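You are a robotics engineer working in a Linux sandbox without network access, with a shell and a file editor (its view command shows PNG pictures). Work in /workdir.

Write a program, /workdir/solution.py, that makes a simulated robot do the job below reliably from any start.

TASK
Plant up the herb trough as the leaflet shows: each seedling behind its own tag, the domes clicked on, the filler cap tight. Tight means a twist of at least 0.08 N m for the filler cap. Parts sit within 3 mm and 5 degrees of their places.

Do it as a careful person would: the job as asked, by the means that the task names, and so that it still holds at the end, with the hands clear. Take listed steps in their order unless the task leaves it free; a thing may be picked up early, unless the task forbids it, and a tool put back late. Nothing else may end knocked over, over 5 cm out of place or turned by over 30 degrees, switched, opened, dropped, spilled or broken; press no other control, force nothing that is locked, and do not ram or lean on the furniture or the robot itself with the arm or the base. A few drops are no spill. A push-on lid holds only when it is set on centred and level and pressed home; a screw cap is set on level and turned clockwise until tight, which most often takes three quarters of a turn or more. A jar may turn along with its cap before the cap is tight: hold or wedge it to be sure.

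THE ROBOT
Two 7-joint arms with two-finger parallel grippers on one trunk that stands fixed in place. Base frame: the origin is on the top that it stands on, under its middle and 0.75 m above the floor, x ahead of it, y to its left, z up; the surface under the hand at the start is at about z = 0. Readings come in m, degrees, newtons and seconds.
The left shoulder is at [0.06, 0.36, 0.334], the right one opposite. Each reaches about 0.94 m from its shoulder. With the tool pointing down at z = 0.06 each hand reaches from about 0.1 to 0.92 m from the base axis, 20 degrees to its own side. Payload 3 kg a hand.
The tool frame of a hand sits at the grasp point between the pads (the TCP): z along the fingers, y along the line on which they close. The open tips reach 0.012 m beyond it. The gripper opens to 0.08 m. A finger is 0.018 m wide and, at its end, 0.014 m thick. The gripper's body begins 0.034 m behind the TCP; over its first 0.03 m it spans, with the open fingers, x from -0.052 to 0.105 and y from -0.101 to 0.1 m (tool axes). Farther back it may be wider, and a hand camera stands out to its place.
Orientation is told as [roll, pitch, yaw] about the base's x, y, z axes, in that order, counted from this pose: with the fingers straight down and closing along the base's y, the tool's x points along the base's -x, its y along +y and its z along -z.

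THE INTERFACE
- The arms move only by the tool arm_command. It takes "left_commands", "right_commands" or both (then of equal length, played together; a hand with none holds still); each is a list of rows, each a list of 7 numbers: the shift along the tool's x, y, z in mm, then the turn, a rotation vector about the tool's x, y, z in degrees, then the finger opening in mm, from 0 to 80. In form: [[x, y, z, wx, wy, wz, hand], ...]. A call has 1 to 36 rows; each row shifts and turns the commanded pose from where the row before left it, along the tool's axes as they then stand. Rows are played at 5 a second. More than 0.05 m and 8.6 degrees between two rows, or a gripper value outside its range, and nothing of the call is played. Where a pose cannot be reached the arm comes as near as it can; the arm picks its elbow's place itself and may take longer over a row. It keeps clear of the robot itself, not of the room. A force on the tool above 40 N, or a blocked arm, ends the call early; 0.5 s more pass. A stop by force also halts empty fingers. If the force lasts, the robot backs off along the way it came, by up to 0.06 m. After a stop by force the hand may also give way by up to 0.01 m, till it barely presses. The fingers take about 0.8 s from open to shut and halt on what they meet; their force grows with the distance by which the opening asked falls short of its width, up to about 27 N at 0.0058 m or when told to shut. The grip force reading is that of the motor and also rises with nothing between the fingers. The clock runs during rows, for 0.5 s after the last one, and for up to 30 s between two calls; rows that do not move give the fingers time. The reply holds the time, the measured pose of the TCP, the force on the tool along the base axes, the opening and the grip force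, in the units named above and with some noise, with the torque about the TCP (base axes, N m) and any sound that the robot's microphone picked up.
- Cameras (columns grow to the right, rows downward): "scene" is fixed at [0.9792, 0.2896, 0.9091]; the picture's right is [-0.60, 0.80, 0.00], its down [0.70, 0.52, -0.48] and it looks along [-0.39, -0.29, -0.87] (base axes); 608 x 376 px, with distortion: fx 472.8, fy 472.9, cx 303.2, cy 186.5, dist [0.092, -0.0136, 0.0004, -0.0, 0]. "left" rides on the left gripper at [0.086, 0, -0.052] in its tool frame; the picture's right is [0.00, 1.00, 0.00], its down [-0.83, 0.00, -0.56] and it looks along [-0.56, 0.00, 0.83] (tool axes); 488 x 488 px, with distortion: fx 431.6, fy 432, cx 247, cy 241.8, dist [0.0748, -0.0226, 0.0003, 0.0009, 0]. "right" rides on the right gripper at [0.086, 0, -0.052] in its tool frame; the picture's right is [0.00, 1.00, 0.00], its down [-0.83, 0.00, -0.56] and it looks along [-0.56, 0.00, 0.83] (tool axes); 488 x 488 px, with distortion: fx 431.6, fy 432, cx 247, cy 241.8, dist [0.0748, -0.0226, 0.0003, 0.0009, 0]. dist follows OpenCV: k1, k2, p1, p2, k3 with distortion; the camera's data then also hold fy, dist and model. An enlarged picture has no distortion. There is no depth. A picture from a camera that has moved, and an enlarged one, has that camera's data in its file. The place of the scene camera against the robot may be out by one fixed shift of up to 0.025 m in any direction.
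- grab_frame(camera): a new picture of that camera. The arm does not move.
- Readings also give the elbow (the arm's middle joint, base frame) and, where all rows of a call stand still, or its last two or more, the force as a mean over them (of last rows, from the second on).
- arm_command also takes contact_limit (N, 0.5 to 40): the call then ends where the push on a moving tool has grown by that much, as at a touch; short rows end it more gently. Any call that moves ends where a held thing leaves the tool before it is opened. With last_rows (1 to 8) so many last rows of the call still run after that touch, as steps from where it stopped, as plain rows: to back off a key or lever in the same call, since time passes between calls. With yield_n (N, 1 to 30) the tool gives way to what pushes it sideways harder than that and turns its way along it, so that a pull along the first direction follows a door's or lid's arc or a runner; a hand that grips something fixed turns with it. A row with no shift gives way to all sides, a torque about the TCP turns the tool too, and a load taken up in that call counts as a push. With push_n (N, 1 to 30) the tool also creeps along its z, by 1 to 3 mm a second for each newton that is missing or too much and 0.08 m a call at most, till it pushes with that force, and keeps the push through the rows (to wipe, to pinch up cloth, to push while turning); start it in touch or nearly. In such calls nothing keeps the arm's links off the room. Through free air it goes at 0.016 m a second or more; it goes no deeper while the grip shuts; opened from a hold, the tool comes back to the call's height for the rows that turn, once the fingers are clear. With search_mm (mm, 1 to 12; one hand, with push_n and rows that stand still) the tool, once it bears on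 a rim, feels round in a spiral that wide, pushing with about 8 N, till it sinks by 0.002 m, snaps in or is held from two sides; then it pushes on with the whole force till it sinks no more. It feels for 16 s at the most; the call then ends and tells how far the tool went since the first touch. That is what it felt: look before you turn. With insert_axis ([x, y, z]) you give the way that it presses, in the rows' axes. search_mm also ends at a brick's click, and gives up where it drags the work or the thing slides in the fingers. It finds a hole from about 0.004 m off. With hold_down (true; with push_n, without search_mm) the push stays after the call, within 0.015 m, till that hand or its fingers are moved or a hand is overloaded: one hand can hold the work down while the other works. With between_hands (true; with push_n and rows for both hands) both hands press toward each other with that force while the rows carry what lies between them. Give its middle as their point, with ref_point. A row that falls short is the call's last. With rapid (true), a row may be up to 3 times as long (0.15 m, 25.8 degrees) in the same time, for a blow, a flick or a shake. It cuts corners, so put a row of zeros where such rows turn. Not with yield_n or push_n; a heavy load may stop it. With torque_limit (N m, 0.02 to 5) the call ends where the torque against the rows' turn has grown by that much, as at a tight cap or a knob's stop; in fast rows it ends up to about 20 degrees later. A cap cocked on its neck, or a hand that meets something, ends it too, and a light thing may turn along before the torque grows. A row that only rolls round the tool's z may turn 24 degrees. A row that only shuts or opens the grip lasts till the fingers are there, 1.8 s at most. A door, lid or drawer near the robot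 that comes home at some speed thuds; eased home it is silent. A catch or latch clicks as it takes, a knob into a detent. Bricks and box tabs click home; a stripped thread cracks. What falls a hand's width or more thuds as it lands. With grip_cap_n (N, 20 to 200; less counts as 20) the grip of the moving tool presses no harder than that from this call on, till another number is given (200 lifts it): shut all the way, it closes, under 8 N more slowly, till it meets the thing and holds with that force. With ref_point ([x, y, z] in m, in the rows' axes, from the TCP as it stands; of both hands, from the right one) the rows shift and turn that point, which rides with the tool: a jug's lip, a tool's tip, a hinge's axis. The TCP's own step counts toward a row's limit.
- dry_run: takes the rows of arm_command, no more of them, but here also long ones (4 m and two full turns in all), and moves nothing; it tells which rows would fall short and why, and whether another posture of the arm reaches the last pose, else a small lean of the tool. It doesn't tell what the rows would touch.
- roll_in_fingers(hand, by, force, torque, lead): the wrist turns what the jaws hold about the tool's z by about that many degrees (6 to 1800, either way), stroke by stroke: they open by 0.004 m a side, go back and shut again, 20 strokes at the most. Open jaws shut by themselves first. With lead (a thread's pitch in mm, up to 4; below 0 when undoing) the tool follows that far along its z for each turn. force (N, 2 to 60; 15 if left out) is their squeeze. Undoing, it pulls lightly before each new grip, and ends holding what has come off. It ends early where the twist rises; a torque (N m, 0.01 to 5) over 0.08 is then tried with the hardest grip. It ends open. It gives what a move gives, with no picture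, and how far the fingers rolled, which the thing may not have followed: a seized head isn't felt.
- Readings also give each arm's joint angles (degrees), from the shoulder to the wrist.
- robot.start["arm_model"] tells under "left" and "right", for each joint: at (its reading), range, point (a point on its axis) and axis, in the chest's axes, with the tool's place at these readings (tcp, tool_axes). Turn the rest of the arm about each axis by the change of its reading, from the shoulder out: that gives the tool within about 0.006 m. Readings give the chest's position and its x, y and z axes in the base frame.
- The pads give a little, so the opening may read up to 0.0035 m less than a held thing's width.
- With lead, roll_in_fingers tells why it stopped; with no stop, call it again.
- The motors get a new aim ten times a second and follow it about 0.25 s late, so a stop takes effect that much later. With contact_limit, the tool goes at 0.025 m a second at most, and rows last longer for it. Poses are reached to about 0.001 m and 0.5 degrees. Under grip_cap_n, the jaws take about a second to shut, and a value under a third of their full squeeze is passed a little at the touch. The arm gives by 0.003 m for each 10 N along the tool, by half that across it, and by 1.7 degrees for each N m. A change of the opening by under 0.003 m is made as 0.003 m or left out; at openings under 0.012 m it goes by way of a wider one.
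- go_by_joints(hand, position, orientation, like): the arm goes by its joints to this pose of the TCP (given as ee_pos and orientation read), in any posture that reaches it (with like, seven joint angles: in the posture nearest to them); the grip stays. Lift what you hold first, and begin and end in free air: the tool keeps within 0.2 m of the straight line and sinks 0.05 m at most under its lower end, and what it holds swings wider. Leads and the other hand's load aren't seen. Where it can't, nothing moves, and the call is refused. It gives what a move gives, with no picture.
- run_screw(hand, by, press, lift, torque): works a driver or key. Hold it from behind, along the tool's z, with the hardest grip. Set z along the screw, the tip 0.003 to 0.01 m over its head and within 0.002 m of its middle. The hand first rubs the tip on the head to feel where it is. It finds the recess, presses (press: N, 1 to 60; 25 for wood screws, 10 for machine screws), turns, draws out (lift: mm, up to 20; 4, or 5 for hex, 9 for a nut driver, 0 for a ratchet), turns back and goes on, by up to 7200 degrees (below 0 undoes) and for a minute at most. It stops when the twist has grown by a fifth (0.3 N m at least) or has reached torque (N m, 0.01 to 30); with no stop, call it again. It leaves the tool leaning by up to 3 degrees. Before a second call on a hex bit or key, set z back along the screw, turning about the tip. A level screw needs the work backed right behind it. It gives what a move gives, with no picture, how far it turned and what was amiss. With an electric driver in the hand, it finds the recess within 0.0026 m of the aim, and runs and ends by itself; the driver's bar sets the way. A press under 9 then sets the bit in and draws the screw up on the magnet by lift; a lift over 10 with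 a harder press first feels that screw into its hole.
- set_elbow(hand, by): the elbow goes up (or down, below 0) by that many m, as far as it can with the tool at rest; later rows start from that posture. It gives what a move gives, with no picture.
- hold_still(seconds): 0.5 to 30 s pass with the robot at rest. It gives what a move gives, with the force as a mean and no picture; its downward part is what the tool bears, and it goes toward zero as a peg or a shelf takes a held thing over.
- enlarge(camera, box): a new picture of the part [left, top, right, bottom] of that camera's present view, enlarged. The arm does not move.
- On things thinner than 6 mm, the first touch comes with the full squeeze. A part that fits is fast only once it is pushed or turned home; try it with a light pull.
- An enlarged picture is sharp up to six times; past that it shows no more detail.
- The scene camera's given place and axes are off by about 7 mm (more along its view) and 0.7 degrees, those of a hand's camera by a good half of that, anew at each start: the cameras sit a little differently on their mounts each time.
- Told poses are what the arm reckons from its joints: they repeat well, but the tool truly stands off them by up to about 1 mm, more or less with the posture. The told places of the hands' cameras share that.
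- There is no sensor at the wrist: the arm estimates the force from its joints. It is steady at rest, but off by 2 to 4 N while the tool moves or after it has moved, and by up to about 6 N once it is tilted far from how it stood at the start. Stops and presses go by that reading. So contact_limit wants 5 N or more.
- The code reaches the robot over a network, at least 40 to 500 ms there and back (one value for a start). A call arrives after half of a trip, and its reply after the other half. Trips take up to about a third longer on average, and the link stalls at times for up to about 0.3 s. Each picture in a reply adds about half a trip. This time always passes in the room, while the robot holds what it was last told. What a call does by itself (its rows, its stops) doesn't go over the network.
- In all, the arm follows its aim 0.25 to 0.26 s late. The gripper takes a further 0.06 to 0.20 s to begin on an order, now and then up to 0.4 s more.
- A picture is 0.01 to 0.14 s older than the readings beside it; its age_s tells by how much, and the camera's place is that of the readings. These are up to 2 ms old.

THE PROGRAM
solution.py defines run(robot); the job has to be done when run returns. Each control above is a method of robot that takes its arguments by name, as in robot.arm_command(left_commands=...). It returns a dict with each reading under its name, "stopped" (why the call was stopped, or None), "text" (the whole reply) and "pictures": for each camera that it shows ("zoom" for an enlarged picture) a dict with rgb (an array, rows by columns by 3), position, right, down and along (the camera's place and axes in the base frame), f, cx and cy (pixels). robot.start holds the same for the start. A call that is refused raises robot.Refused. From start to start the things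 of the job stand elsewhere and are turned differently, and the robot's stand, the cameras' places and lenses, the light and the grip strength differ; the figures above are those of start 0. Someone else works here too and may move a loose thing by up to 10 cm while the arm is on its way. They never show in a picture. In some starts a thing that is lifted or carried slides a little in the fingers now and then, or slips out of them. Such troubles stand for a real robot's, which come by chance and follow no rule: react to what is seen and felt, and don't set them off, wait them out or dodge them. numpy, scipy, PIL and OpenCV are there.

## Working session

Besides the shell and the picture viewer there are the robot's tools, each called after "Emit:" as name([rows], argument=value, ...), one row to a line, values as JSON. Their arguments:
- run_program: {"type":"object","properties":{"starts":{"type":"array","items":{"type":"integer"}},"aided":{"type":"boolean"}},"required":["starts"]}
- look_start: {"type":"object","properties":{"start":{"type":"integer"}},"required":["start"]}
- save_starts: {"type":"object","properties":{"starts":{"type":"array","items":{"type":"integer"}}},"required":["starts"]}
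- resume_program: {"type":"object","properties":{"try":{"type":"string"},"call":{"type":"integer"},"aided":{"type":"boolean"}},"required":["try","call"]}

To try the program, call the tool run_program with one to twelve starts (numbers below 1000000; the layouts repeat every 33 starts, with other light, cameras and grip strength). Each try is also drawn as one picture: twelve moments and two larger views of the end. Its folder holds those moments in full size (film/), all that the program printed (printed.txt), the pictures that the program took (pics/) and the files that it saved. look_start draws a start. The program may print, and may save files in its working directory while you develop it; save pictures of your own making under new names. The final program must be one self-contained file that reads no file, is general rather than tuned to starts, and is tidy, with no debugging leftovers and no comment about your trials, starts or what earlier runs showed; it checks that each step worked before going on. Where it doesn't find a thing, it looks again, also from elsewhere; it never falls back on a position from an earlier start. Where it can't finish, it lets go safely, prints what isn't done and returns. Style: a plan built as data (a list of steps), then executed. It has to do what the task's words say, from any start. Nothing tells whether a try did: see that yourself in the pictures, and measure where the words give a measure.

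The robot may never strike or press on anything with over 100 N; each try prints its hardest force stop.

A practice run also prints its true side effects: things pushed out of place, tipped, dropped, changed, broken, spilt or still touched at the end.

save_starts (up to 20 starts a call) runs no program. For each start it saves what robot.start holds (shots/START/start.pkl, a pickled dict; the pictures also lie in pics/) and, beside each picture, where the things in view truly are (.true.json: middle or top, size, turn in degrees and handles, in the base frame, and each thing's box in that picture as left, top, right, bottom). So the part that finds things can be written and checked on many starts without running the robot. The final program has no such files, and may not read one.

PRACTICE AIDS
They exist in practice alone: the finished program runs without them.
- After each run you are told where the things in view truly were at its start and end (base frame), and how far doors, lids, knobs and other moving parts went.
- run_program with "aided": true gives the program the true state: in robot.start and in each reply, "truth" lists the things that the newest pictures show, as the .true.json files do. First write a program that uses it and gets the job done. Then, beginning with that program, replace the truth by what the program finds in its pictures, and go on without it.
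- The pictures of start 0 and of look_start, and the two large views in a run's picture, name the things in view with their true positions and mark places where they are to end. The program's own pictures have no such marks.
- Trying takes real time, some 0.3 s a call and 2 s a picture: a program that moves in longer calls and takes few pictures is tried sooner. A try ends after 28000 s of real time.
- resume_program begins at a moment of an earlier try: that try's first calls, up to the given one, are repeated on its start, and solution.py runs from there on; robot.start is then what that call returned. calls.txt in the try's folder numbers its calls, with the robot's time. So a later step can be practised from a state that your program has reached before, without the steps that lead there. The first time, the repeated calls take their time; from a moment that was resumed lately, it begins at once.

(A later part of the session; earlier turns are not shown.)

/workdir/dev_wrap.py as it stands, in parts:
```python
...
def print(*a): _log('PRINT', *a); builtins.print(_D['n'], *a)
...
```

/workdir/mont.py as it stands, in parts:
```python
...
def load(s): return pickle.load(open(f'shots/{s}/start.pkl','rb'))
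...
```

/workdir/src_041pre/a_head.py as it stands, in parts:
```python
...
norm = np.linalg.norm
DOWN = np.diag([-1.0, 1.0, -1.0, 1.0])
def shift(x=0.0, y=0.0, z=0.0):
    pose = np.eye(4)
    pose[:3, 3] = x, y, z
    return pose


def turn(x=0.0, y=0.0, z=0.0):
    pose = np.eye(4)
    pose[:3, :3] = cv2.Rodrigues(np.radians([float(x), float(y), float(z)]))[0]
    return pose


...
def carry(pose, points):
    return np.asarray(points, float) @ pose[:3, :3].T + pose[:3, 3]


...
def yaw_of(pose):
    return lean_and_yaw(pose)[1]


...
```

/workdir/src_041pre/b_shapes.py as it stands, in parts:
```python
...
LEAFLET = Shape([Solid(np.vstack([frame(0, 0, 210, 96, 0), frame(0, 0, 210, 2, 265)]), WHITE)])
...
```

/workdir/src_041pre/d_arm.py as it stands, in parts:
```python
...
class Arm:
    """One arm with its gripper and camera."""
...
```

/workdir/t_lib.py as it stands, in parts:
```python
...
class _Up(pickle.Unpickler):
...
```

```bash
cd /workdir && sed -n 301,600p src/c_vision.py
```

```text
    pose, trim = nudged(first, x[:6]), nudged(np.eye(4), x[6:])
    if min(outline.agreement(pose, outline.view.told @ trim) for outline in outlines) < 0.55:
        raise Trouble("the views of the deck do not agree")
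    return trim, pose


# ---------------------------------------------------------------- finding things

FLOOR = 5.0  # height of the trays' floors above the table
GRID = box(range(300, 760, 20), range(-700, 700, 20), (FLOOR,))


def aloft(shape, pose):
    """Whether a thing rests on other things rather than on the ground."""
    return shape is DECK or shape.lowest(pose) > 17


def middle_of(thing):
    return carry(thing.pose, thing.shape.middle)


def askew(thing):
    """Whether a small thing rests in any way other than upright on the ground."""
    return bool(thing.kind.patch) and (tilt_of(thing.pose) > 8 or aloft(thing.shape, thing.pose))


def over_trough(point, trough):
    return trough is not None and all(abs(carry(inv(trough), point)[:2]) < (145, 60))


def rested(shape, pose):
    """The pose set straight if it nearly is, and moved until the thing touches the ground."""
    if aloft(shape, pose):
        return pose
    return shape.laid(upright(pose) if tilt_of(pose) < 10 else pose, FLOOR * (shape is not TROUGH))


def resting_leeway(shape, pose):
    """How a loose thing may be placed, given the way in which it rests."""
    if shape is TROUGH:
        return leeway((15, 15, 3), (0.1, 0.1, 10))
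    if aloft(shape, pose):
        return leeway(20, 8)
    if tilt_of(pose) > 10:
        return leeway((15, 15, 4), (7, 7, 15))
    return leeway((15, 15, 0.15 if RACK.solids[0] in shape.solids else 3), (0.7, 0.7, 10))


def oblong_guesses(view, kind, base):
    """Poses at that height which put a corner of the thing on a corner of an area of its paint."""
    scale = view.picture["f"] / (view.eye[2] - base - kind.level)
    mask = cv2.morphologyEx(view.painted(kind.paint), cv2.MORPH_OPEN, np.ones((3, 3)))
    mask = cv2.morphologyEx(mask, cv2.MORPH_CLOSE, np.ones((5, 5)))
    half = kind.shape.corners.max(axis=0)
    for contour in cv2.findContours(mask, cv2.RETR_EXTERNAL, cv2.CHAIN_APPROX_SIMPLE)[0]:
        if cv2.contourArea(cv2.convexHull(contour)) < 6000 * scale ** 2:
            continue
        corners = view.onto(cv2.approxPolyDP(contour, 3, True), base + kind.level)
        guesses = []
        for a, b in zip(corners, np.roll(corners, -1, axis=0)):
            for quarter in range(4) if norm(b - a) > 60 else ():
                along, across = half[quarter % 2], half[1 - quarter % 2]
                guesses += [(kind.shape, shift(*end[:2], base) @ turn(z=heading(b - a))
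                             @ shift(way * along, across) @ turn(z=90 * quarter))
                            for end, way in ((a, 1), (b, -1))]
        yield guesses


def patches(view, kind):
    """The pixels at the most striking patches of the kind's paint."""
    size = kind.patch * view.picture["f"] / (view.eye[2] - kind.level)
    mask = view.painted(kind.paint).astype(np.float32)
    bumps = cv2.GaussianBlur(mask, (0, 0), 0.7 * size) - cv2.GaussianBlur(mask, (0, 0), 1.6 * size)
    peaks = np.argwhere((bumps > 0.03) & (bumps == cv2.dilate(bumps, np.ones((int(2 * size),) * 2))))
    edges = cv2.GaussianBlur(np.hypot(*view.slope(2)).max(axis=2), (0, 0), size)
    return [peak[::-1] for peak in sorted(map(tuple, peaks),
                                          key=lambda peak: -bumps[peak] * edges[peak] ** 2)[:10]]


def usual_rests(kind):
    """The shapes and poses in which a small thing may stand or lie on the table."""
    shape = kind.shape
    lying = [(shape, shape.laid(turn(z=yaw) @ shape.fallen, FLOOR)) for yaw in range(0, 360, 20)]
    if kind.standing:
        return [(kind.standing, shift(z=6) @ turn(z=yaw)) for yaw in range(0, 180, 15)] + lying
    return [(shape, shift(z=FLOOR))] + lying


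def tumbled_rests(kind, ground):
    """Likewise for a thing that has fallen to that level, where it may lean or sit in a hole."""
    shape, spins = kind.shape, range(0, 180, 45 if kind.standing else 180)
    turns = [turn(z=yaw) @ turn(x=tilt) @ turn(z=spin) for tilt in range(0, 181, 30) for spin in spins
             for yaw in span(0, 340, 20 / max(np.sin(np.radians(tilt)), 0.1))]
    return [(shape, shape.laid(pose, ground - sunk)) for pose in turns
            for sunk, steepest in ((0, 181), (12, 31), (38, 1))
            if tilt_of(pose) < steepest and sunk < ground]


def patch_guesses(view, kind, others, trough):
    """For each patch of the thing's paint, the ways in which it could rest there."""
    def possible(shape, pose):
        if aloft(shape, pose):
            return over_trough(kind.mark(pose), trough)
        return shape is not kind.standing or all(apart(pose, rack.pose) < 15 for rack in racks)

    racks = [other for other in others if other.shape is RACK and other.kind is kind]
    grounds = () if trough is None else (FLOOR, DECK_LEVEL + 3)
    ways = [usual_rests(kind), *(tumbled_rests(kind, ground) for ground in grounds)]
    for pixel, rests in itertools.product(patches(view, kind), ways):
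        guesses = []
        for shape, rest in rests:
            mark = view.onto(pixel, kind.mark(rest)[2])
            pose = shift(*(mark[0] - kind.mark(rest))) @ rest
            if possible(shape, pose) and view.shows(mark, others)[0]:
                guesses.append((shape, pose))
        yield guesses


def clash(sighting, kind, other):
    """Whether a known thing takes up the place of a new sighting."""
    if other.shape is RACK and other.kind is kind:
        return False
    if aloft(sighting.shape, sighting.pose) and (other.state == "seated" or other.shape is TROUGH):
        marks = kind.mark(sighting.pose) - other.kind.mark(other.pose)
        return other.kind.patch and min(norm(marks), norm(middle_of(sighting) - middle_of(other))) < 21
    for a, b in ((sighting, other), (other, sighting)):
        middle = carry(inv(b.pose) @ a.pose, a.shape.middle) - b.shape.middle
        if np.all(abs(middle) < b.shape.corners.max(axis=0) - b.shape.middle + 4):
            return sighting.shape is not TROUGH or other.state != "seated"
    return False


def paint_share(view, pose, solid, paint):
    """How much of a solid at that pose shows that paint."""
    pixels = view.project(carry(pose, solid.points))
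    area = np.zeros(view.rgb.shape[:2], np.uint8)
    cv2.fillConvexPoly(area, cv2.convexHull(pixels.round().astype(np.int32)), 1)
    return float((area & view.painted(paint)).sum() / max(area.sum(), 1))


def own_paint(view, pose, kind):
    """How much of the part that should bear the kind's paint does so."""
    return paint_share(view, pose, kind.shape.solids[0], kind.paint)


def bears_paint(view, pose, kind):
    """Whether enough of its paint shows for a thing of that kind to be there."""
    least = 0.04 if kind.shape in (TROUGH, DECK) else 0.1
    body = BODIES.get(kind.shape)
    if body and tilt_of(pose) > 45 and paint_share(view, pose, body.shape.solids[1], body.paint) > 0.4:
        least = 0.01 if kind.shape is SEEDLING else 0.0
    return own_paint(view, pose, kind) >= least


def credit(sighting, kind):
    """How much speaks for a new sighting; 0 if it is not to be believed."""
    outline, view = sighting.outline, sighting.outline.view
    clear = outline.normals[outline.contrast > 0.2]
    cornered = np.linalg.eigvalsh(clear.T @ clear)[0] > (1.5 if kind.standing else 4)
    if kind.patch:
        seen = 0.55 if sighting.score > 0.9 else 0.75
    else:
        seen = 0.1 if kind.shape is LEAFLET else 0.45
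    if sighting.score < 0.62 or outline.seen < seen or not (
            cornered and bears_paint(view, sighting.pose, kind)):
        return 0.0
    return sighting.score + 0.3 * outline.seen + 0.5 * np.sqrt(own_paint(view, sighting.pose, kind))


def search(view, kind, others, trough=None):
    """Believable sightings of that kind in a picture taken from above, with their credit.

    Given the trough's pose, the thing may have tumbled, also onto the trough.
    """
    def promise(guess):
        outline = Outline(view, *guess, ())
        return outline.slide(reach) * min(1.0, 0.5 + outline.seen)

    if kind.patch:
        reach, groups = 9.0, list(patch_guesses(view, kind, others, trough))
        if kind.shape in BODIES and trough is not None:
            groups += patch_guesses(view, BODIES[kind.shape], others, trough)
    else:
        bases = (0,) if kind.shape is not DECK else (20,) if trough is None else (20, DECK_LEVEL + 5)
        reach, groups = 14.0, [group for base in bases for group in oblong_guesses(view, kind, base)]
    found = []
    for guesses in groups:
        tries = []
        for shape, pose in sorted(guesses, key=promise)[-3:]:
            pose = fit(view, shape, pose, resting_leeway(shape, pose), others, reach).pose
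            tries.append(fit(view, shape, pose, resting_leeway(shape, pose), others))
        found += [(credit(sighting, kind), kind, sighting) for sighting in tries]
    return [entry for entry in found if entry[0]]


class Scene:
    """What is known of the things on the table."""

    def __init__(self):
        self.things = [Thing(kind, kind.shape) for kind in KINDS.values()
                       for _ in range(len(HOLES) if kind.name in ("pot", "dome") else 1)]
        self.trough, self.deck, self.leaflet = self.things[:3]
        self.sites = {}  # where each thing was first found; the table reaches at least that far
        self.bare = np.zeros(len(GRID), bool)  # where the ground has been seen to be flat
        self.phantoms = []  # where the thing in demand only seemed to be

    def known(self, *but):
        return [thing for thing in self.things if thing.pose is not None and thing not in but]

    def missing(self):
        return [thing for thing in self.things if thing.pose is None]

    def obstacles(self, *but):
        return np.vstack([np.empty((0, 3))] + [carry(thing.pose, thing.shape.skin)
                                               for thing in self.known(*but)])

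    def move_deck(self, pose):
        """Notes the deck's pose; once seated, it takes along the trough and all that is seated."""
        if self.deck.state == "seated":
            for rider in self.known(self.deck):
                if rider.state == "seated":
                    rider.pose = pose @ inv(self.deck.pose) @ rider.pose
            self.trough.pose, self.trough.state = pose @ shift(z=-DECK_LEVEL), "seated"
        self.deck.pose = pose

    def vacate(self, thing):
        """Notes the rack that a tag leaves behind as it is picked up."""
        if thing.shape is thing.kind.standing:
            self.things.append(Thing(thing.kind, RACK, thing.pose, "fixed"))
            thing.shape = thing.kind.shape

    def free_spots(self, thing):
        """Places on bare ground, well apart, where the thing could be put; the roomiest first."""
        hull = cv2.convexHull(np.float32(list(self.sites.values())))
        around = self.obstacles(thing)
        rooms = [((norm((around - spot)[:, :2], axis=1) - around[:, 2] / 3).min(), *spot)
                 for spot in GRID[self.bare] if cv2.pointPolygonTest(hull, spot[:2], False) > 0]
        spots = []
        for room, *spot in sorted(rooms, reverse=True):
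            if room > 30 and all(apart(shift(*spot), other) > 55 for other in [thing.pose, *spots]):
                spots.append(shift(*spot))
        return spots

    def follow(self, view, thing):
        """Looks for a thing just where it was last seen, and round that place."""
        others = () if thing.state == "held" else self.known(thing)
        unmoved = fit_afresh(view, thing.shape, thing.pose, leeway(2, 1.5), others, reach=6)
        if thing.state == "held":
            return unmoved
        guess = rested(thing.shape, thing.pose)
        moved = fit_afresh(view, thing.shape, guess, resting_leeway(thing.shape, guess), others, 14)
        return unmoved if unmoved.score > moved.score + (-0.12 if askew(thing) else 0.05) else moved

    def take_in(self, *views):
        """Checks on the loose things in these pictures, finds missing and moved ones, and gives
        all that it saw."""
        loose = [thing for thing in self.known(self.leaflet) if thing.state == "loose"]
        seen, gone = set(), set()
        for view in views:
            self.bare |= view.bare(GRID, 38)
            for thing in loose:
                sighting = self.follow(view, thing)
                if (thing.kind.patch or sighting.outline.seen > 0.75) and credit(sighting, thing.kind):
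                    thing.pose = sighting.pose
                    seen.add(thing)
                elif sighting.outline.seen > 0.75:
                    gone.add(thing)
        unsure = [thing for thing in loose if thing not in seen and (
            thing in gone or thing.kind.patch and any(apart(thing.pose, view.pose) < 300
                                                      for view in views))]
        for small in (False, True):
            wanted = [thing for thing in self.missing() + unsure if bool(thing.kind.patch) == small]
            seen |= self.find(views, wanted, gone - seen)
        for thing, view in itertools.product(gone - seen, views):
            if thing.pose is not None and view.off_axis(thing.pose[:3, 3]) < 20:
                thing.pose = None
        return seen

    def find(self, views, wanted, gone):
        """Gives new sightings to the wanted things, of which some have left their places."""
        def doubt(thing):
            return 0 if thing.pose is None else 1 if thing in gone else apart(thing.pose, sighting.pose)

        entries, found = [], set()
        lost = {thing.kind for thing in self.sites if thing.pose is None or thing in gone}
        for kind, view in itertools.product(KINDS.values(), views):
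            if any(thing.kind is kind for thing in wanted):
                trough = self.trough.pose if kind in lost else None
                entries += search(view, kind, self.known(*gone), trough)
        for _, kind, sighting in sorted(entries, key=lambda entry: -entry[0]):
            thing = min((thing for thing in wanted if thing.kind is kind and thing not in found),
                        key=doubt, default=None)
            disproved = any(norm(middle_of(sighting) - place) < 20 for place in self.phantoms)
            if thing and doubt(thing) < 130 and not disproved and not any(
                    clash(sighting, kind, other) for other in self.known(thing, *(gone - found))):
                thing.shape, thing.pose = sighting.shape, sighting.pose
                found.add(thing)
                self.sites.setdefault(thing, thing.pose[:2, 3])
        return found
```

```bash
cd /workdir && cat t_lib.py dev_wrap.py ed.py l4.py res.sh cfg.py
```

```text
import pickle,time,types
exec(''.join(open('src/'+f).read() for f in ('a_head.py','b_shapes.py','c_vision.py')))
from mont import mont
np.set_printoptions(precision=2,suppress=True,linewidth=170)
def L(s,r='011'): return pickle.load(open(f'runs/{r}_start{s}/log.pkl','rb'))
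SS=(0,2,5,9,13,21,22,28)
def fingers(pose,width,m):
    out=[]
    for s in(-1,1):
        y=width/2
        pts=np.vstack([box((-9-m,9+m),(y-m,y+14+m),(12+m,)),box((-12-m,12+m),(y-m,y+25+m),(-22,-34))])*(1,s,1)
        out.append(Solid(carry(pose,pts)))
    return out
def view_of(e,trim=None): return View(e['pic'],np.eye(4) if trim is None else trim,fingers(e['pose'],e['width'],8 if trim is None else 1.5))
def shape_of(n):
    if 'leaflet' in n: return None
    for k,s in (('trough',TROUGH),('deck',DECK),('cap',CAP),('wick',POT),('seedling',SEEDLING),('dome',DOME)):
        if k in n: return s
    if 'tag' in n: return KINDS[n].standing
def true_pose(t):
    s=shape_of(t['name']);c=np.array(t['centre'])*1000
    return shift(*c)@turn(z=t['yaw'])@shift(*-s.middle)
def draw(im,sg,k=1):
    o=sg.outline
    if not len(o.points): return
    uv=o.view.project(carry(sg.pose,o.points));ok=(abs(o.misses(sg.pose))<.4+.7/o.scale)&(o.contrast>.2)
    for a,g in zip(uv,ok): cv2.circle(im,tuple(int(round(((x+.5)*k-.5)*8)) for x in a),7,(0,255,0) if g else (255,0,0),-1,cv2.LINE_AA,3)
import json
from mont import load
def start_entries(s):
    st=load(s);out=[]
    for side in('left','right'):
        r,p,y=st[side+'_orientation'];pose=shift(*(1000*np.array(st[side+'_ee_pos'])))@turn(z=y)@turn(y=p)@turn(x=r)@DOWN
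        out.append(dict(tag='start',side=side,pic=st['pictures'][side],pose=pose,width=80,truth=json.load(open(f'shots/{s}/pics/000_{side}.true.json'))['things']))
    return out

def kind_of(n):
    if 'leaflet' in n: return 'leaflet'
    return {'herb trough':'trough','pot deck':'deck','wick pot':'pot','clear dome':'dome'}.get(n,n)
from tab import T
def crop(sg,r=None,k=320,label=''):
    v=sg.outline.view;c=carry(sg.pose,sg.shape.middle);u=v.project(c[None])[0];h=(r or sg.shape.radius*1.25)*v.scale(c);z=k/2/h
    M=np.array([[z,0,k/2-u[0]*z],[0,z,k/2-u[1]*z]])
    im=cv2.warpAffine(v.picture['rgb'],M,(k,k),flags=cv2.INTER_CUBIC);o=sg.outline
    if len(o.points):
        uv=v.project(carry(sg.pose,o.points));ok=(abs(o.misses(sg.pose))<.4+.7/o.scale+o.doubts)
        for a,g,c in zip(uv,ok,o.contrast): cv2.circle(im,tuple(int(round(x*8)) for x in M@np.r_[a,1]),8,((0,255,0) if c>.25 else (0,128,255)) if g and c>.1 else (255,0,0),-1,cv2.LINE_AA,3)
    cv2.putText(im,f'{label} {sg.score:.2f} {o.seen:.2f}',(3,14),0,.45,(255,255,0),1);return im
import glob
def R(run,s):
    f=open(glob.glob(f'runs/{int(run):03d}_start{s}/log.pkl')[0],'rb');pics={};fits=[]
    while True:
        try: e=pickle.load(f)
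        except Exception: break
        if e['what']=='pic': pics[e['n']]=e
        else: fits.append(e)
    return pics,fits
def SH(n): return KNOB if n=='knob' else PINCHED if n in('?','pinched') else RACK if n=='rack' else KINDS[n[:-1]].standing if n.endswith('+') else KINDS[n].shape
def V(e):
    p=dict(e['pic']);p['rgb']=cv2.imdecode(p['rgb'],1)
    return View(p,np.eye(4) if e['trim'] is None else e['trim'],fingers(e['pose'],e['width'],7 if e['trim'] is None else .7))
def OT(f): return [Thing(None,SH(n),p) for n,p in f['others']]
def refit(pics,f): return fit(V(pics[f['n']]),SH(f['shape']),f['guess'],f['prior'],OT(f),f['reach'])
def climb(mk,par,cases,steps=(.4,.2,.2,.1)):
    def val(p):
        sh=mk(**p);tot=0
        for v,g,pr,o in cases:
            s=fit(v,sh,g,pr,o);m=s.outline.misses(s.pose)
            tot+=np.mean(np.clip(s.outline.contrast/.3,0,1)*np.exp(-(m/(.3+s.outline.doubts/2))**2))
        return tot/len(cases)
    best=val(par);print(best)
    for st in steps:
        for k in par:
            for d in(st,-st):
                moved=False
                while True:
                    q={**par,k:round(par[k]+d,2)};b=val(q)
                    if b<=best+5e-4: break
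                    par,best,moved=q,b,True
                if moved: break
        print(round(best,3),par)
    return mk(**par)
exec(open('src/d_arm.py').read()+open('src/e_job.py').read())
def held_test(run,s,quiet=False):
    pics,fits=R(run,s);seen=set();out=[];arm=None
    for f in fits:
        if f['ctx']=='sight_load' and f['n'] not in seen:
            seen.add(f['n']);e=pics[f['n']];nm=[t for t in e['things'] if t[3]=='held'][0][0]
            if arm is None or arm.load is None or arm.load.kind.name!=nm or f['n']-last>6 or e['side']!=pics[last]['side']: arm=types.SimpleNamespace(grasp=inv(e['pose'])@f['guess'],load=Thing(KINDS[nm],KINDS[nm].shape))
            arm.pose=e['pose'];arm.width=e['width'];last=f['n'];v=V(e);arm.load.pose=arm.pose@arm.grasp
            try: Job.sight_load(types.SimpleNamespace(scene=Scene()),arm,v)
            except Trouble as t: out.append((f['n'],nm,None,0,None));continue
            c=carry(arm.load.pose,arm.load.shape.middle);q=[t for t in e['truth'] if kind_of(t['name'])==nm]
            err=min([c-np.array(t['centre'])*1000 for t in q],key=norm) if q else np.zeros(3)
            sg=fit(v,PINCHED if arm.load.shape is SEEDLING else arm.load.shape,arm.load.pose,leeway(.01,.01))
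            out.append((f['n'],nm,err,sg.score,sg))
    return out
import io
def _statics():
    d = {'k' + n: k for n, k in KINDS.items()}
    d.update({'s' + n: k.shape for n, k in KINDS.items()}); d.update({'t' + n: k.standing for n, k in KINDS.items() if k.standing}); d['rack'] = RACK
    return d
class _Up(pickle.Unpickler):
    def persistent_load(s, n): return _statics()[n]
def job_at(run,s,i,n=None):
    st=_Up(open(f'runs/{int(run):03d}_start{s}/state{i}.pkl','rb')).load()
    robot=types.SimpleNamespace(start=st['start'],Refused=KeyboardInterrupt,dry_run=lambda **k:{'text':''})
    job=Job(robot);job.call_on=lambda a:a
    while len(job.scene.things)<len(st['things']): job.scene.things.append(Thing(None,None))
    for t,v in zip(job.scene.things,st['things']): vars(t).update(v)
    vars(job.scene).update(st['scene']); job.scene.sites = dict(zip(job.scene.things, job.scene.sites))
    for k,v in st['arms'].items(): vars(job.arms[{'left':0,'right':1}.get(k,k)]).update(v)
    if n:
        e=R(run,s)[0];e=e[min(k for k in e if k>=n)]
        for t,v in zip(job.scene.things,e['things']): t.shape,t.pose,t.state=SH(v[1]),v[2],v[3]
    return job


# ---- development wrapper
import pickle, time, traceback, builtins
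np.set_printoptions(precision=1, suppress=True, linewidth=200)
_f = open('log.txt', 'w'); _D = dict(n=0, quiet=0, truth={}, t0=time.time(), t=0); _P = open('log.pkl', 'wb')
def _log(*a): _f.write(' '.join(map(str, a)) + '\n'); _f.flush()
def print(*a): _log('PRINT', *a); builtins.print(_D['n'], *a)
def _ps(p): return f'{p[:3,3]} y{yaw_of(p):.1f} l{lean_and_yaw(p)[0][:2]}'
class _Robot:
    def __init__(s, r): s.r = r; s.start = r.start; s.Refused = r.Refused
    def __getattr__(s, name):
        def call(**k):
            _D['n'] += 1
            try: r = getattr(s.r, name)(**k)
            except Exception as e: _log('   ', _D['n'], name, 'REFUSED', e); raise
            side = k.get('hand') or k.get('camera') or ('left' if 'left_commands' in k else 'right')
            if name == 'dry_run': _log('   ', _D['n'], 'dry', r['text']); return r
            _D['t'] = r.get('time', _D['t'])
            if r.get('pictures'): _D['truth'] = r.get('truth') or []; _D['pic'] = _D['n']
            if name == 'arm_command' or name not in ('grab_frame', 'enlarge'):
                ex = [l for l in r['text'].split('\n') if not l.startswith(('left_', 'right_', 'time', 'chest')) and l.strip() and 'truth' not in l and 'joints allow' not in l]
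                _log('   ', _D['n'], name[:4], side[0], len(k.get(side + '_commands', '')), {a: b for a, b in k.items() if 'commands' not in a} or '', np.array(r[side + '_ee_pos']) * 1000, np.array(r[side + '_orientation']), 'F', np.array(r[side + '_contact_force']), 'w%.1f g%.1f j%.0f' % (r[side + '_grip_width'] * 1000, r[side + '_grip_force'], r[side + '_joint angles'][2]), ' | '.join(ex)[:300], *([r[side + '_elbow'], r[side + '_joint angles']] if 'forearm' in r['text'] or 'blocked' in r['text'] else []))
            return r
        return call
_look = Arm.look
def _look2(arm, *a, **k):
    v = _look(arm, *a, **k); v.n = _D['n']
    pic = dict(v.picture); pic['rgb'] = cv2.imencode('.png', pic['rgb'])[1]
    pickle.dump(dict(what='pic', n=v.n, side=arm.side, pic=pic, pose=arm.pose, width=arm.width, trim=arm.trim, truth=_D['truth'], things=[(t.kind.name, _sn(t.shape), t.pose, t.state) for t in _D['job'].scene.things]), _P); _P.flush()
    if arm.load: _log('  held', v.n, _tr(arm.load.shape, arm.load.pose))
    return v
Arm.look = _look2
def _sn(shape):
    for k in KINDS.values():
        if shape is k.shape: return k.name
        if shape is k.standing: return k.name + '+'
    return 'rack' if shape is RACK else 'pinched' if shape is PINCHED else 'knob'
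def _tr(shape, pose):
    shape = {PINCHED: SEEDLING, KNOB: DOME}.get(shape, shape)
    word = _sn(shape).strip('+').split()[-1].replace('pot', 'wick')
    c = carry(pose, KINDS[_sn(shape).strip('+')].shape.middle) if _sn(shape) not in ('?', 'rack') else pose[:3, 3]
    q = [t for t in _D['truth'] if word in t['name'] and 'leaflet' not in t['name']]
    if not q: return ''
    t = min(q, key=lambda t: norm(c - np.array(t['centre']) * 1000))
    return f"ERR {c - np.array(t['centre']) * 1000} ty{t['yaw']:.0f} tt{t['tilt']}"
_fit = fit
def fit(view, shape, guess, prior, others=(), reach=0.0, more_views=()):
    s = _fit(view, shape, guess, prior, others, reach, more_views)
    if not _D['quiet']:
        _log('  fit', getattr(view, 'n', 0), _sn(shape), '%.2f %.2f n%d' % (s.score, s.outline.seen, len(s.outline.points)), _ps(s.pose), 'd', (s.pose - guess)[:3, 3], _tr(shape, s.pose))
        pickle.dump(dict(what='fit', n=getattr(view, 'n', 0), shape=_sn(shape), guess=guess, prior=prior, reach=reach, others=[(_sn(o.shape), o.pose) for o in others], pose=s.pose, score=s.score, ctx=_D.get('ctx')), _P)
    return s
def _wrap(cls, name, quiet=False, after=None):
    f = getattr(cls, name)
    def g(self, *a, **k):
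        _log('>', name, *[x.part + str(x.seat) if isinstance(x, Step) else x.kind.name if isinstance(x, Thing) else x.side if isinstance(x, Arm) else f'{x.arm.side} {x.thing.kind.name} at{x.hold.at[2]} lean{180 - tilt_of(x.grasp):.0f}' for x in a if isinstance(x, (Step, Thing, Arm, Grip))], 't%.0f r%.0f' % (_D['t'], time.time() - _D['t0']))
        _D['quiet'] += quiet; old = _D.get('ctx'); _D['ctx'] = name
        try: r = f(self, *a, **k)
        finally: _D['quiet'] -= quiet; _D['ctx'] = old
        if after: after(self, r)
        return r
    setattr(cls, name, g)
def _scene(sc, r):
    last = _D.setdefault('last', {})
    for t in sc.things:
        o = last.get(t)
        if (o is None) != (t.pose is None) or (o is not None and t.state == 'loose' and norm(o - t.pose) > 12): _log('  scene', t.kind.name, None if t.pose is None else _ps(t.pose))
        last[t] = t.pose
    if sc.missing(): _log('  missing', [t.kind.name for t in sc.missing()])
_wrap(Scene, 'take_in', True, _scene)
_wrap(Job, 'calibrate', after=lambda j, r: _log('  trims', [None if a.trim is None else (a.trim[:3, 3], turn_of(a.trim).round(2).tolist()) for a in j.arms]))
for _n in ('fit_part', 'choose', 'pick', 'make_room', 'put_back', 'hand_over', 'set_down', 'set_in', 'check_seated', 'recover', 'sight_load', 'inspect', 'put_down'):
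    if hasattr(Job, _n): _wrap(Job, _n)
_init = Job.__init__
def _init2(self, r): _D['job'] = self; _init(self, r)
Job.__init__ = _init2
_play = Arm.play
def _play2(arm, poses, **k):
    _play(arm, poses, **k)
    if 0: _log('  off', (arm.pose - poses[-1])[:3, 3], turn_of(arm.pose @ inv(poses[-1])))
Arm.play = _play2
import io
def _statics():
    d = {'k' + n: k for n, k in KINDS.items()}
    d.update({'s' + n: k.shape for n, k in KINDS.items()}); d.update({'t' + n: k.standing for n, k in KINDS.items() if k.standing}); d['rack'] = RACK
    return d
class _Pk(pickle.Pickler):
    def persistent_id(s, o):
        if isinstance(o, (Kind, Shape)): return next(n for n, v in _statics().items() if v is o)
class _Up(pickle.Unpickler):
    def persistent_load(s, n): return _statics()[n]
_carry_out = Job.carry_out
def _save(job, step, name=None):
    i = [k for k, s in enumerate(PLAN) if s is step][0]
    st = dict(job.robot.start); st['pictures'] = {k: {a: b for a, b in p.items() if a != 'rgb'} for k, p in st['pictures'].items()}
    with open(f'state{name or i}.pkl', 'wb') as f:
        _Pk(f).dump(dict(i=i, n=_D['n'], drops=dict(_D.get('drops', {})), start=st, things=[vars(t) for t in job.scene.things], scene={k: list(v.values()) if k == 'sites' else v for k, v in vars(job.scene).items() if k not in ('things', 'trough', 'deck', 'leaflet')}, arms={s: {k: v for k, v in vars(a).items() if k not in ('robot', 'hold')} for s, a in enumerate(job.arms)}))
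    return i
_fit_part = Job.fit_part
def _fit_part2(job, step): _save(job, step, f"c{_D['n']}"); _log('SAVE', f"c{_D['n']}"); return _fit_part(job, step)
Job.fit_part = _fit_part2
def _carry2(job, step):
    i = _save(job, step)
    _log('STEP', i, step.part, 'call', _D['n'], 't%.0f r%.0f' % (_D['t'], time.time() - _D['t0']))
    if i > _D.get('stop', 99): raise SystemError('dev stop')
    return _carry_out(job, step)
Job.carry_out = _carry2
_run = run
def _resume(robot, blob):
    s = _Up(io.BytesIO(blob)).load(); robot.start = s['start']; _D['n'] = s['n']; _D['drops'] = s.get('drops', {}) if 'redrop' not in _D else _D['redrop']
    job = Job(robot)
    while len(job.scene.things) < len(s['things']): job.scene.things.append(Thing(None, None))
    for t, v in zip(job.scene.things, s['things']): vars(t).update(v)
    vars(job.scene).update(s['scene']); job.scene.sites = dict(zip(job.scene.things, job.scene.sites))
    for k, v in s['arms'].items(): vars(job.arms[k]).update(v)
    if 'hook' in _D: return _D['hook'](job)
    print([st.part for st in itertools.dropwhile(job.carry_out, PLAN[s['i']:])]); job.withdraw()
def run(robot):
    try: _resume(_Robot(robot), _D['blob']) if 'blob' in _D else _run(_Robot(robot))
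    except Exception: _log(traceback.format_exc()); builtins.print('CRASH', traceback.format_exc().splitlines()[-1][:150])
A,B,C,D,E=('/workdir/src/'+n for n in ('a_head.py','b_shapes.py','c_vision.py','d_arm.py','e_job.py'))
def sub(path, old, new, count=1):
    s=open(path).read()
    assert old in s, (path, old[:60])
    open(path,'w').write(s.replace(old,new,count))
def cut(path, a, b, new):
    s=open(path).read(); i=s.index(a); j=s.index(b,i) if b else len(s)
    open(path,'w').write(s[:i]+new+s[j:])
"""l4.py run start:a-b : very compact story"""
import re,sys,subprocess
t=subprocess.run(['python','l3.py',*sys.argv[1:]],capture_output=True,text=True).stdout
for l in t.split('\n'):
    if re.match(r'\d+ (go_b|dry)|SAVE|> recover|> inspect|missing|fit \d+ deck|scene .* None',l): continue
    if re.match(r'\d+ [lr] ',l) and 'TOUCH' not in l and 'stopped' not in l: continue
    print(re.sub(r' d \[.*?\]| y-?[\d.]+(?= l)| F \[.*?\]| j-?\d+','',l)[:130])
#!/bin/sh
# res.sh run start step [stop] [extra.py]: dev build that resumes at that step
cd /workdir; d=$(ls -d runs/$(printf %03d $1)_start$2)
./build.sh dev $5
python - <<PY
import base64
b=open('$d/state$3.pkl','rb').read()
open('solution.py','a').write(f"import base64\n_D['blob']=base64.b64decode({base64.b64encode(b)!r})\n_D['stop']=${4:-99}\n")
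PY
echo $d; grep "^STEP $3 " $d/log.txt
"""cfg.py "{start: dict(only=,drops=,share=)}" -> x_cfg.py"""
import sys,pickle
c=eval(sys.argv[1]);by={str(list(pickle.load(open(f'shots/{s}/start.pkl','rb'))['right_ee_pos'])):v for s,v in c.items()}
assert len(by)==len(c)
open('x_cfg.py','w').write(open('x_drop.py').read()+f"_D['by']={by!r}\n")
```

```bash
cd /workdir && ls runs | tail -30; ls runs/040_start21 | head; python - <<'E'
import pickle
s=pickle.load(open('shots/0/start.pkl','rb'))
import json
print(json.dumps(s['arm_model'],indent=None))
E
```

```text
037_start53
037_start56
037_start57
037_start58
037_start62
037_start64
037_start65
038_start57
039_start1
039_start12
039_start16
039_start17
039_start20
039_start21
039_start22
039_start3
039_start32
039_start5
039_start6
039_start8
040_start1
040_start12
040_start17
040_start2
040_start21
040_start23
040_start25
040_start26
040_start7
040_start8
calls.txt
film
film.png
log.pkl
log.txt
pics
printed.txt
solution.py
state0.pkl
state11.pkl
{"left": {"at": [-2.41, -24.23, 0.77, 141.45, 0.35, 62.76, -1.88], "range": [[-164.0, 164.0], [-99.0, 99.0], [-164.0, 164.0], [6.0, 174.0], [-164.0, 164.0], [-33.0, 179.0], [-209.0, 119.0]], "point": [[0.06, 0.36, 0.0], [0.06, 0.36, 0.0], [-0.0696, 0.3545, 0.2882], [0.0057, 0.3566, 0.3221], [0.3847, 0.3685, 0.2198], [0.3847, 0.3685, 0.2198], [0.4727, 0.3714, 0.1128]], "axis": [[0.0, 0.0, -1.0], [-0.0421, 0.9991, 0.0], [0.41, 0.0173, -0.9119], [-0.0298, 0.9995, 0.0055], [-0.8888, -0.0291, 0.4574], [-0.0326, 0.9995, 0.0002], [-0.0003, -0.0002, 1.0]], "slides": [false, false, false, false, false, false, false], "tcp": [0.4727, 0.3714, 0.0128], "tool_axes": [[-1.0, 0.0002, -0.0003], [0.0002, 1.0, 0.0002], [0.0003, 0.0002, -1.0]]}, "right": {"at": [22.97, 13.44, 3.23, 108.37, -0.88, 58.23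, 26.58], "range": [[-164.0, 164.0], [-99.0, 99.0], [-164.0, 164.0], [6.0, 174.0], [-164.0, 164.0], [-33.0, 179.0], [-209.0, 119.0]], "point": [[0.06, -0.36, 0.0], [0.06, -0.36, 0.0], [0.1276, -0.3313, 0.3074], [0.1996, -0.2958, 0.2882], [0.5309, -0.1315, 0.1561], [0.5309, -0.1315, 0.1561], [0.6096, -0.0921, 0.049]], "axis": [[0.0, 0.0, 1.0], [-0.3902, 0.9207, 0.0], [0.214, 0.0907, 0.9726], [-0.44, 0.8979, 0.0131], [0.7602, 0.3802, -0.5268], [-0.4473, 0.8944, 0.0], [-0.0002, -0.0001, -1.0]], "slides": [false, false, false, false, false, false, false], "tcp": [0.6096, -0.0921, -0.051], "tool_axes": [[-1.0, 0.0001, 0.0002], [0.0001, 1.0, -0.0001], [-0.0002, -0.0001, -1.0]]}}
```

```bash
cd /workdir && sed -n 125,136p runs/040_start21/calls.txt | cut -c1-300; grep -h "forearm\|blocked" runs/0[2-4]*/log.txt | cut -c1-420 | head -30; grep -l "forearm\|blocked" runs/0[2-4]*/log.txt
```

```text
125 264.6 s dry_run
126 264.8 s dry_run
127 265.0 s dry_run
128 266.5 s go_by_joints
129 274.6 s arm_command
130 275.9 s arm_command
131 276.9 s arm_command
132 277.1 s grab_frame
133 278.5 s arm_command
134 279.5 s arm_command
135 281.0 s go_by_joints
136 289.0 s arm_command
    335 arm_ r 8 {'contact_limit': 8} [434.6  57.8  58.7] [ 18.7  34.9 178.5] F [ 1.5 -1.2  1.8] w33.9 g0.0 the right forearm leant on something, up to 8 N
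    337 arm_ r 6 {'contact_limit': 8} [435.1  57.5  46.6] [ 18.3  34.3 178.2] F [ 1.4 -1.1  0.1] w33.9 g0.0 the right forearm leant on something, up to 10 N | stops so far: 1 | stopped in row 5 (right hand): the arm was blocked (forearm on something outside); the commanded pose is now the measured one
    351 arm_ r 6 {'contact_limit': 8} [434.8  57.3  35.3] [ 18.1  33.2 177.4] F [ 3.5 -3.2  0.2] w33.9 g0.1 the right forearm leant on something, up to 7 N | stops so far: 1
    119 arm_ r 3  [ 360.4 -159.7   52.2] [  0.1  10.1 150.3] F [ 0.4 -1.9 -0.1] w28.4 g25.1 the right forearm leant on something, up to 31 N | stops so far: 1 | stopped in row 3 (right hand): the arm was blocked (forearm on something outside); the commanded pose is now the measured one
PRINT filler cap: stopped in row 3 (right hand): the arm was blocked (forearm on something outside); the commanded pose is now the measured one
    152 arm_ r 17 {'contact_limit': 6} [ 359.5 -159.4   23.6] [  0.1   9.9 150.2] F [ 0. -1.  0.] w28.4 g25.2 the right forearm leant on something, up to 17 N | stops so far: 2 | stopped in row 15 (right hand): the arm was blocked; the commanded pose is now the measured one
    355 arm_ l 3  [ 491.8 -329.8   72.8] [-0.7 30.1 59.3] F [0.2 2.5 0.7] w30.2 g1.8 the left upper arm leant on something, up to 43 N | hardest press of base, trunk or arm so far: 42 N | stops so far: 1 | stopped in row 3 (left hand): the arm was blocked (upper arm on something outside); the commanded pose is now the measured one [0.1951, 0.064, 0.362] [-103.9, -74.9, 133.7, 55.3, 82.5, 66.7, 81.7]
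PRINT red kale seedling: stopped in row 3 (left hand): the arm was blocked (upper arm on something outside); the commanded pose is now the measured one
    398 arm_ l 16  [ 496.9 -330.5   78. ] [-0.6 30.4 59.7] F [0.6 3.6 1.7] w30.4 g1.4 the left upper arm leant on something, up to 45 N | hardest press of base, trunk or arm so far: 44 N | stops so far: 2 | stopped in row 16 (left hand): the arm was blocked (upper arm on something outside); the commanded pose is now the measured one [0.1947, 0.0641, 0.3549] [-103.2, -76.9, 129.0, 53.9, 86.9, 69.2, 82.4]
PRINT red kale seedling: stopped in row 16 (left hand): the arm was blocked (upper arm on something outside); the commanded pose is now the measured one
    441 arm_ l 16  [ 494.5 -329.4   94.9] [-0.6 29.8 59.8] F [-0.5  3.1 -1.4] w30.4 g1.6 the left upper arm leant on something, up to 40 N | hardest press of base, trunk or arm so far: 44 N | stops so far: 3 | stopped in row 15 (left hand): the arm was blocked (upper arm on something outside); the commanded pose is now the measured one [0.1851, 0.0589, 0.3609] [-100.2, -77.1, 123.0, 56.0, 90.9, 72.4, 82.6]
PRINT red kale seedling: stopped in row 15 (left hand): the arm was blocked (upper arm on something outside); the commanded pose is now the measured one
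    530 arm_ l 6 {'contact_limit': 8} [525.6 209.6  27.1] [ -0.1  24.2 -84.6] F [1.6 1.1 1.1] w45.8 g0.1 the left forearm leant on something, up to 9 N | hardest press of base, trunk or arm so far: 44 N | stops so far: 3 [0.09, 0.0359, 0.3569] [-81.6, -80.8, 109.9, 123.6, 67.3, 62.8, -97.9]
    531 arm_ l 1  [525.7 209.5  27.1] [ -0.1  24.1 -84.6] F [1.7 1.3 1. ] w35.7 g0.0 the left forearm leant on something, up to 6 N | hardest press of base, trunk or arm so far: 44 N | stops so far: 3 [0.09, 0.0359, 0.3569] [-81.6, -80.8, 109.9, 123.6, 67.4, 62.8, -97.9]
    532 arm_ l 1  [525.8 209.4  27. ] [  0.   24.1 -84.5] F [1.9 1.1 1.1] w32.7 g2.8 the left forearm leant on something, up to 5 N | hardest press of base, trunk or arm so far: 44 N | stops so far: 3 [0.0909, 0.036, 0.3569] [-81.6, -80.8, 109.9, 123.6, 67.4, 62.8, -97.9]
    533 arm_ l 1  [525.3 209.7  27. ] [  0.   24.1 -84.5] F [1.2 2.  1.5] w35.5 g0.1 the left forearm leant on something, up to 10 N | hardest press of base, trunk or arm so far: 44 N | stops so far: 3 [0.0898, 0.0361, 0.3571] [-81.5, -80.8, 109.9, 123.7, 67.5, 62.8, -97.9]
    534 arm_ l 1  [525.3 209.7  27.1] [  0.   24.1 -84.5] F [1.3 2.2 1.5] w32.7 g3.5 the left forearm leant on something, up to 5 N | hardest press of base, trunk or arm so far: 44 N | stops so far: 3 [0.0898, 0.0361, 0.3571] [-81.5, -80.8, 109.9, 123.7, 67.5, 62.8, -97.9]
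    535 arm_ l 1  [525.3 209.7  27. ] [  0.   24.1 -84.5] F [1.3 2.1 1.6] w35.5 g0.0 the left forearm leant on something, up to 5 N | hardest press of base, trunk or arm so far: 44 N | stops so far: 3 [0.0898, 0.0361, 0.3571] [-81.5, -80.7, 109.9, 123.7, 67.5, 62.8, -97.9]
    536 arm_ l 1  [525.3 209.7  27. ] [  0.   24.1 -84.5] F [1.3 2.2 1.6] w32.5 g2.9 the left forearm leant on something, up to 5 N | hardest press of base, trunk or arm so far: 44 N | stops so far: 3 [0.0898, 0.0361, 0.3571] [-81.5, -80.7, 109.9, 123.7, 67.5, 62.8, -97.9]
    537 arm_ l 1  [525.3 209.7  27. ] [  0.   24.1 -84.5] F [1.3 2.2 1.7] w36.5 g0.0 the left forearm leant on something, up to 5 N | hardest press of base, trunk or arm so far: 44 N | stops so far: 3 [0.0898, 0.0361, 0.3571] [-81.5, -80.7, 109.9, 123.7, 67.5, 62.8, -97.9]
    538 arm_ l 1  [525.3 209.7  27. ] [  0.   24.1 -84.5] F [1.3 2.1 1.7] w32.5 g3.1 the left forearm leant on something, up to 5 N | hardest press of base, trunk or arm so far: 44 N | stops so far: 3 [0.0898, 0.0361, 0.3571] [-81.5, -80.8, 109.9, 123.7, 67.5, 62.8, -97.9]
    539 arm_ l 1  [525.3 209.7  27. ] [  0.   24.1 -84.5] F [1.3 2.2 1.6] w36.5 g0.1 the left forearm leant on something, up to 5 N | hardest press of base, trunk or arm so far: 44 N | stops so far: 3 [0.0898, 0.0361, 0.3571] [-81.5, -80.7, 109.9, 123.7, 67.5, 62.8, -97.9]
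    540 arm_ l 1  [525.3 209.7  27. ] [  0.   24.1 -84.5] F [1.4 2.3 1.7] w32.3 g2.3 the left forearm leant on something, up to 5 N | hardest press of base, trunk or arm so far: 44 N | stops so far: 3 [0.0898, 0.0361, 0.3571] [-81.5, -80.7, 109.9, 123.7, 67.5, 62.8, -97.9]
    541 arm_ l 1  [525.3 209.7  27. ] [  0.   24.1 -84.5] F [1.4 2.1 1.7] w36.3 g0.0 the left forearm leant on something, up to 5 N | hardest press of base, trunk or arm so far: 44 N | stops so far: 3 [0.0898, 0.0361, 0.3571] [-81.5, -80.8, 109.9, 123.7, 67.5, 62.8, -97.9]
    542 arm_ l 1  [525.3 209.7  27.1] [  0.   24.1 -84.5] F [1.4 2.4 1.7] w32.1 g3.4 the left forearm leant on something, up to 5 N | hardest press of base, trunk or arm so far: 44 N | stops so far: 3 [0.0898, 0.0361, 0.3571] [-81.5, -80.8, 109.9, 123.7, 67.5, 62.8, -97.9]
    543 arm_ l 1  [525.3 209.7  27. ] [  0.   24.1 -84.5] F [1.5 2.3 1.6] w36.3 g0.1 the left forearm leant on something, up to 5 N | hardest press of base, trunk or arm so far: 44 N | stops so far: 3 [0.0898, 0.0361, 0.3571] [-81.5, -80.8, 109.9, 123.7, 67.5, 62.8, -97.9]
    544 arm_ l 1  [525.3 209.7  27.1] [  0.   24.1 -84.5] F [1.3 2.2 1.7] w31.9 g2.8 the left forearm leant on something, up to 5 N | hardest press of base, trunk or arm so far: 44 N | stops so far: 3 [0.0898, 0.0361, 0.3571] [-81.5, -80.7, 109.9, 123.7, 67.5, 62.8, -97.9]
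    545 arm_ l 1  [525.3 209.7  27. ] [  0.   24.1 -84.5] F [1.5 2.2 1.7] w36.1 g0.1 the left forearm leant on something, up to 5 N | hardest press of base, trunk or arm so far: 44 N | stops so far: 3 [0.0898, 0.0361, 0.3571] [-81.5, -80.7, 109.9, 123.7, 67.5, 62.8, -97.9]
    546 arm_ l 1  [525.4 209.7  27.2] [  0.   24.1 -84.5] F [1.5 2.1 1.6] w31.0 g0.0 the left forearm leant on something, up to 5 N | hardest press of base, trunk or arm so far: 44 N | stops so far: 3 | stopped in row 1 (left hand): the held thing left the tool; the commanded pose is now the measured one [0.0898, 0.0361, 0.3571] [-81.5, -80.7, 109.9, 123.7, 67.5, 62.8, -97.9]
    547 arm_ l 3  [525.4 209.7  27.1] [  0.   24.1 -84.5] F [1.3 2.2 1.7] w31.7 g2.0 the left forearm leant on something, up to 5 N | hardest press of base, trunk or arm so far: 44 N | stops so far: 3 [0.0898, 0.0361, 0.3571] [-81.5, -80.8, 109.9, 123.7, 67.5, 62.8, -97.9]
runs/022_start22/log.txt
runs/033_start1/log.txt
runs/034_start25/log.txt
runs/034_start26/log.txt
runs/040_start21/log.txt
```

```bash
cd /workdir && cat > t_bones.py <<'E'
from t_lib import *
import re,sys
def bones(arm,pose,sw=0):
    wrist=arm.wrist(pose);way=wrist-arm.shoulder;reach=norm(way)
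    along=(326.6**2-392.8**2+reach**2)/2/reach
    up=np.cross(np.cross(way,(0,0,1)),way);up/=norm(up);side=np.cross(way/reach,up)
    up=up*np.cos(np.radians(sw))+side*np.sin(np.radians(sw))
    e=arm.shoulder+way/reach*along+up*np.sqrt(max(326.6**2-along**2,0))
    return np.linspace(arm.shoulder,e,8),np.linspace(e,wrist,10)
for d in sorted(glob.glob('runs/03[2379]_*')+glob.glob('runs/040_*')):
    run,s=re.match(r'runs/(\d+)_start(\d+)',d).groups()
    try:
        st=_Up(open(d+'/state1.pkl','rb')).load()
    except Exception as e: continue
    robot=types.SimpleNamespace(start=st['start']);arms={k[0]:Arm(robot,k) for k in('left','right')}
    lf=st['things'][2]['pose']
    if lf is None: print(d,'no leaflet');continue
    pts=carry(lf,LEAFLET.skin);pts=pts[pts[:,2]>120]
    out=[]
    for l in open(d+'/log.txt'):
        m=re.match(r'\s+(\d+) (arm_|go_b) ([lr]) .*?\[(.*?)\] \[(.*?)\] F',l)
        if not m: continue
        p=np.fromstring(m[4],sep=' ');o=np.fromstring(m[5],sep=' ')
        if m[2]=='go_b' or len(p)!=3: continue
        pose=shift(*p)@turn(z=o[2])@turn(y=o[1])@turn(x=o[0])@DOWN
        u,f=bones(arms[m[3]],pose)
        g=lambda b:norm(pts[:,None]-b,axis=2).min()
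        out.append((g(u),g(f[:7]),g(f[7:]),int(m[1]),m[3],'leant' in l))
    print(run,s,lf[:2,3].round(),round(yaw_of(lf)),[(round(min(out,key=lambda o:o[k])[k]),min(out,key=lambda o:o[k])[3:5]) for k in range(3)],[np.round(o[:4]).astype(int).tolist() for o in out if o[5]][:3])
E
python t_bones.py 2>&1 | grep -v Deprec | grep -v fromstring
```

```text
(no output)
```

```bash
cd /workdir && sed -i 's/except Exception as e: continue/except FileNotFoundError as e: continue/' t_bones.py && sed -i '1a from t_lib import _Up' t_bones.py && python t_bones.py 2>&1 | grep -v Deprec | grep -v fromstring
```

```text
032 0 [212. -38.] 80 [(89, (162, 'r')), (120, (162, 'r')), (142, (370, 'r'))] []
032 11 [243. -56.] -94 [(48, (180, 'r')), (62, (180, 'r')), (154, (491, 'l'))] []
032 12 [228. -49.] 86 [(171, (328, 'r')), (134, (328, 'r')), (130, (328, 'r'))] []
032 13 [ 259. -263.] -94 [(98, (256, 'r')), (110, (256, 'r')), (106, (133, 'r'))] []
032 14 [234. -99.] 82 [(120, (267, 'r')), (152, (165, 'r')), (128, (140, 'r'))] []
032 18 [205. -12.] -94 [(119, (132, 'l')), (59, (132, 'l')), (64, (132, 'l'))] []
032 22 [ 146. -242.] -1 [(95, (188, 'r')), (124, (123, 'r')), (82, (102, 'r'))] []
032 28 [235. -59.] 85 [(156, (340, 'r')), (97, (340, 'r')), (102, (340, 'r'))] []
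032 3 [180. -48.] 92 [(142, (212, 'r')), (164, (130, 'r')), (124, (130, 'r'))] []
032 4 [211. -15.] -86 [(136, (405, 'r')), (131, (405, 'r')), (118, (134, 'r'))] []
032 5 [251. -97.] -89 [(129, (163, 'r')), (129, (163, 'r')), (121, (89, 'r'))] []
032 9 [207. -35.] 85 [(159, (307, 'r')), (150, (308, 'r')), (140, (113, 'r'))] []
033 1 [208.   2.] -100 [(159, (237, 'r')), (95, (189, 'l')), (63, (152, 'r'))] [[197, 131, 72, 119], [194, 113, 63, 152]]
033 2 [192. -30.] -83 [(177, (32, 'r')), (134, (122, 'r')), (83, (122, 'r'))] []
033 6 [244. -89.] -87 [(170, (24, 'r')), (118, (118, 'r')), (78, (205, 'r'))] []
Traceback (most recent call last):
  File "/workdir/t_bones.py", line 24, in <module>
ValueError: string or file could not be read to its end due to unmatched data
```

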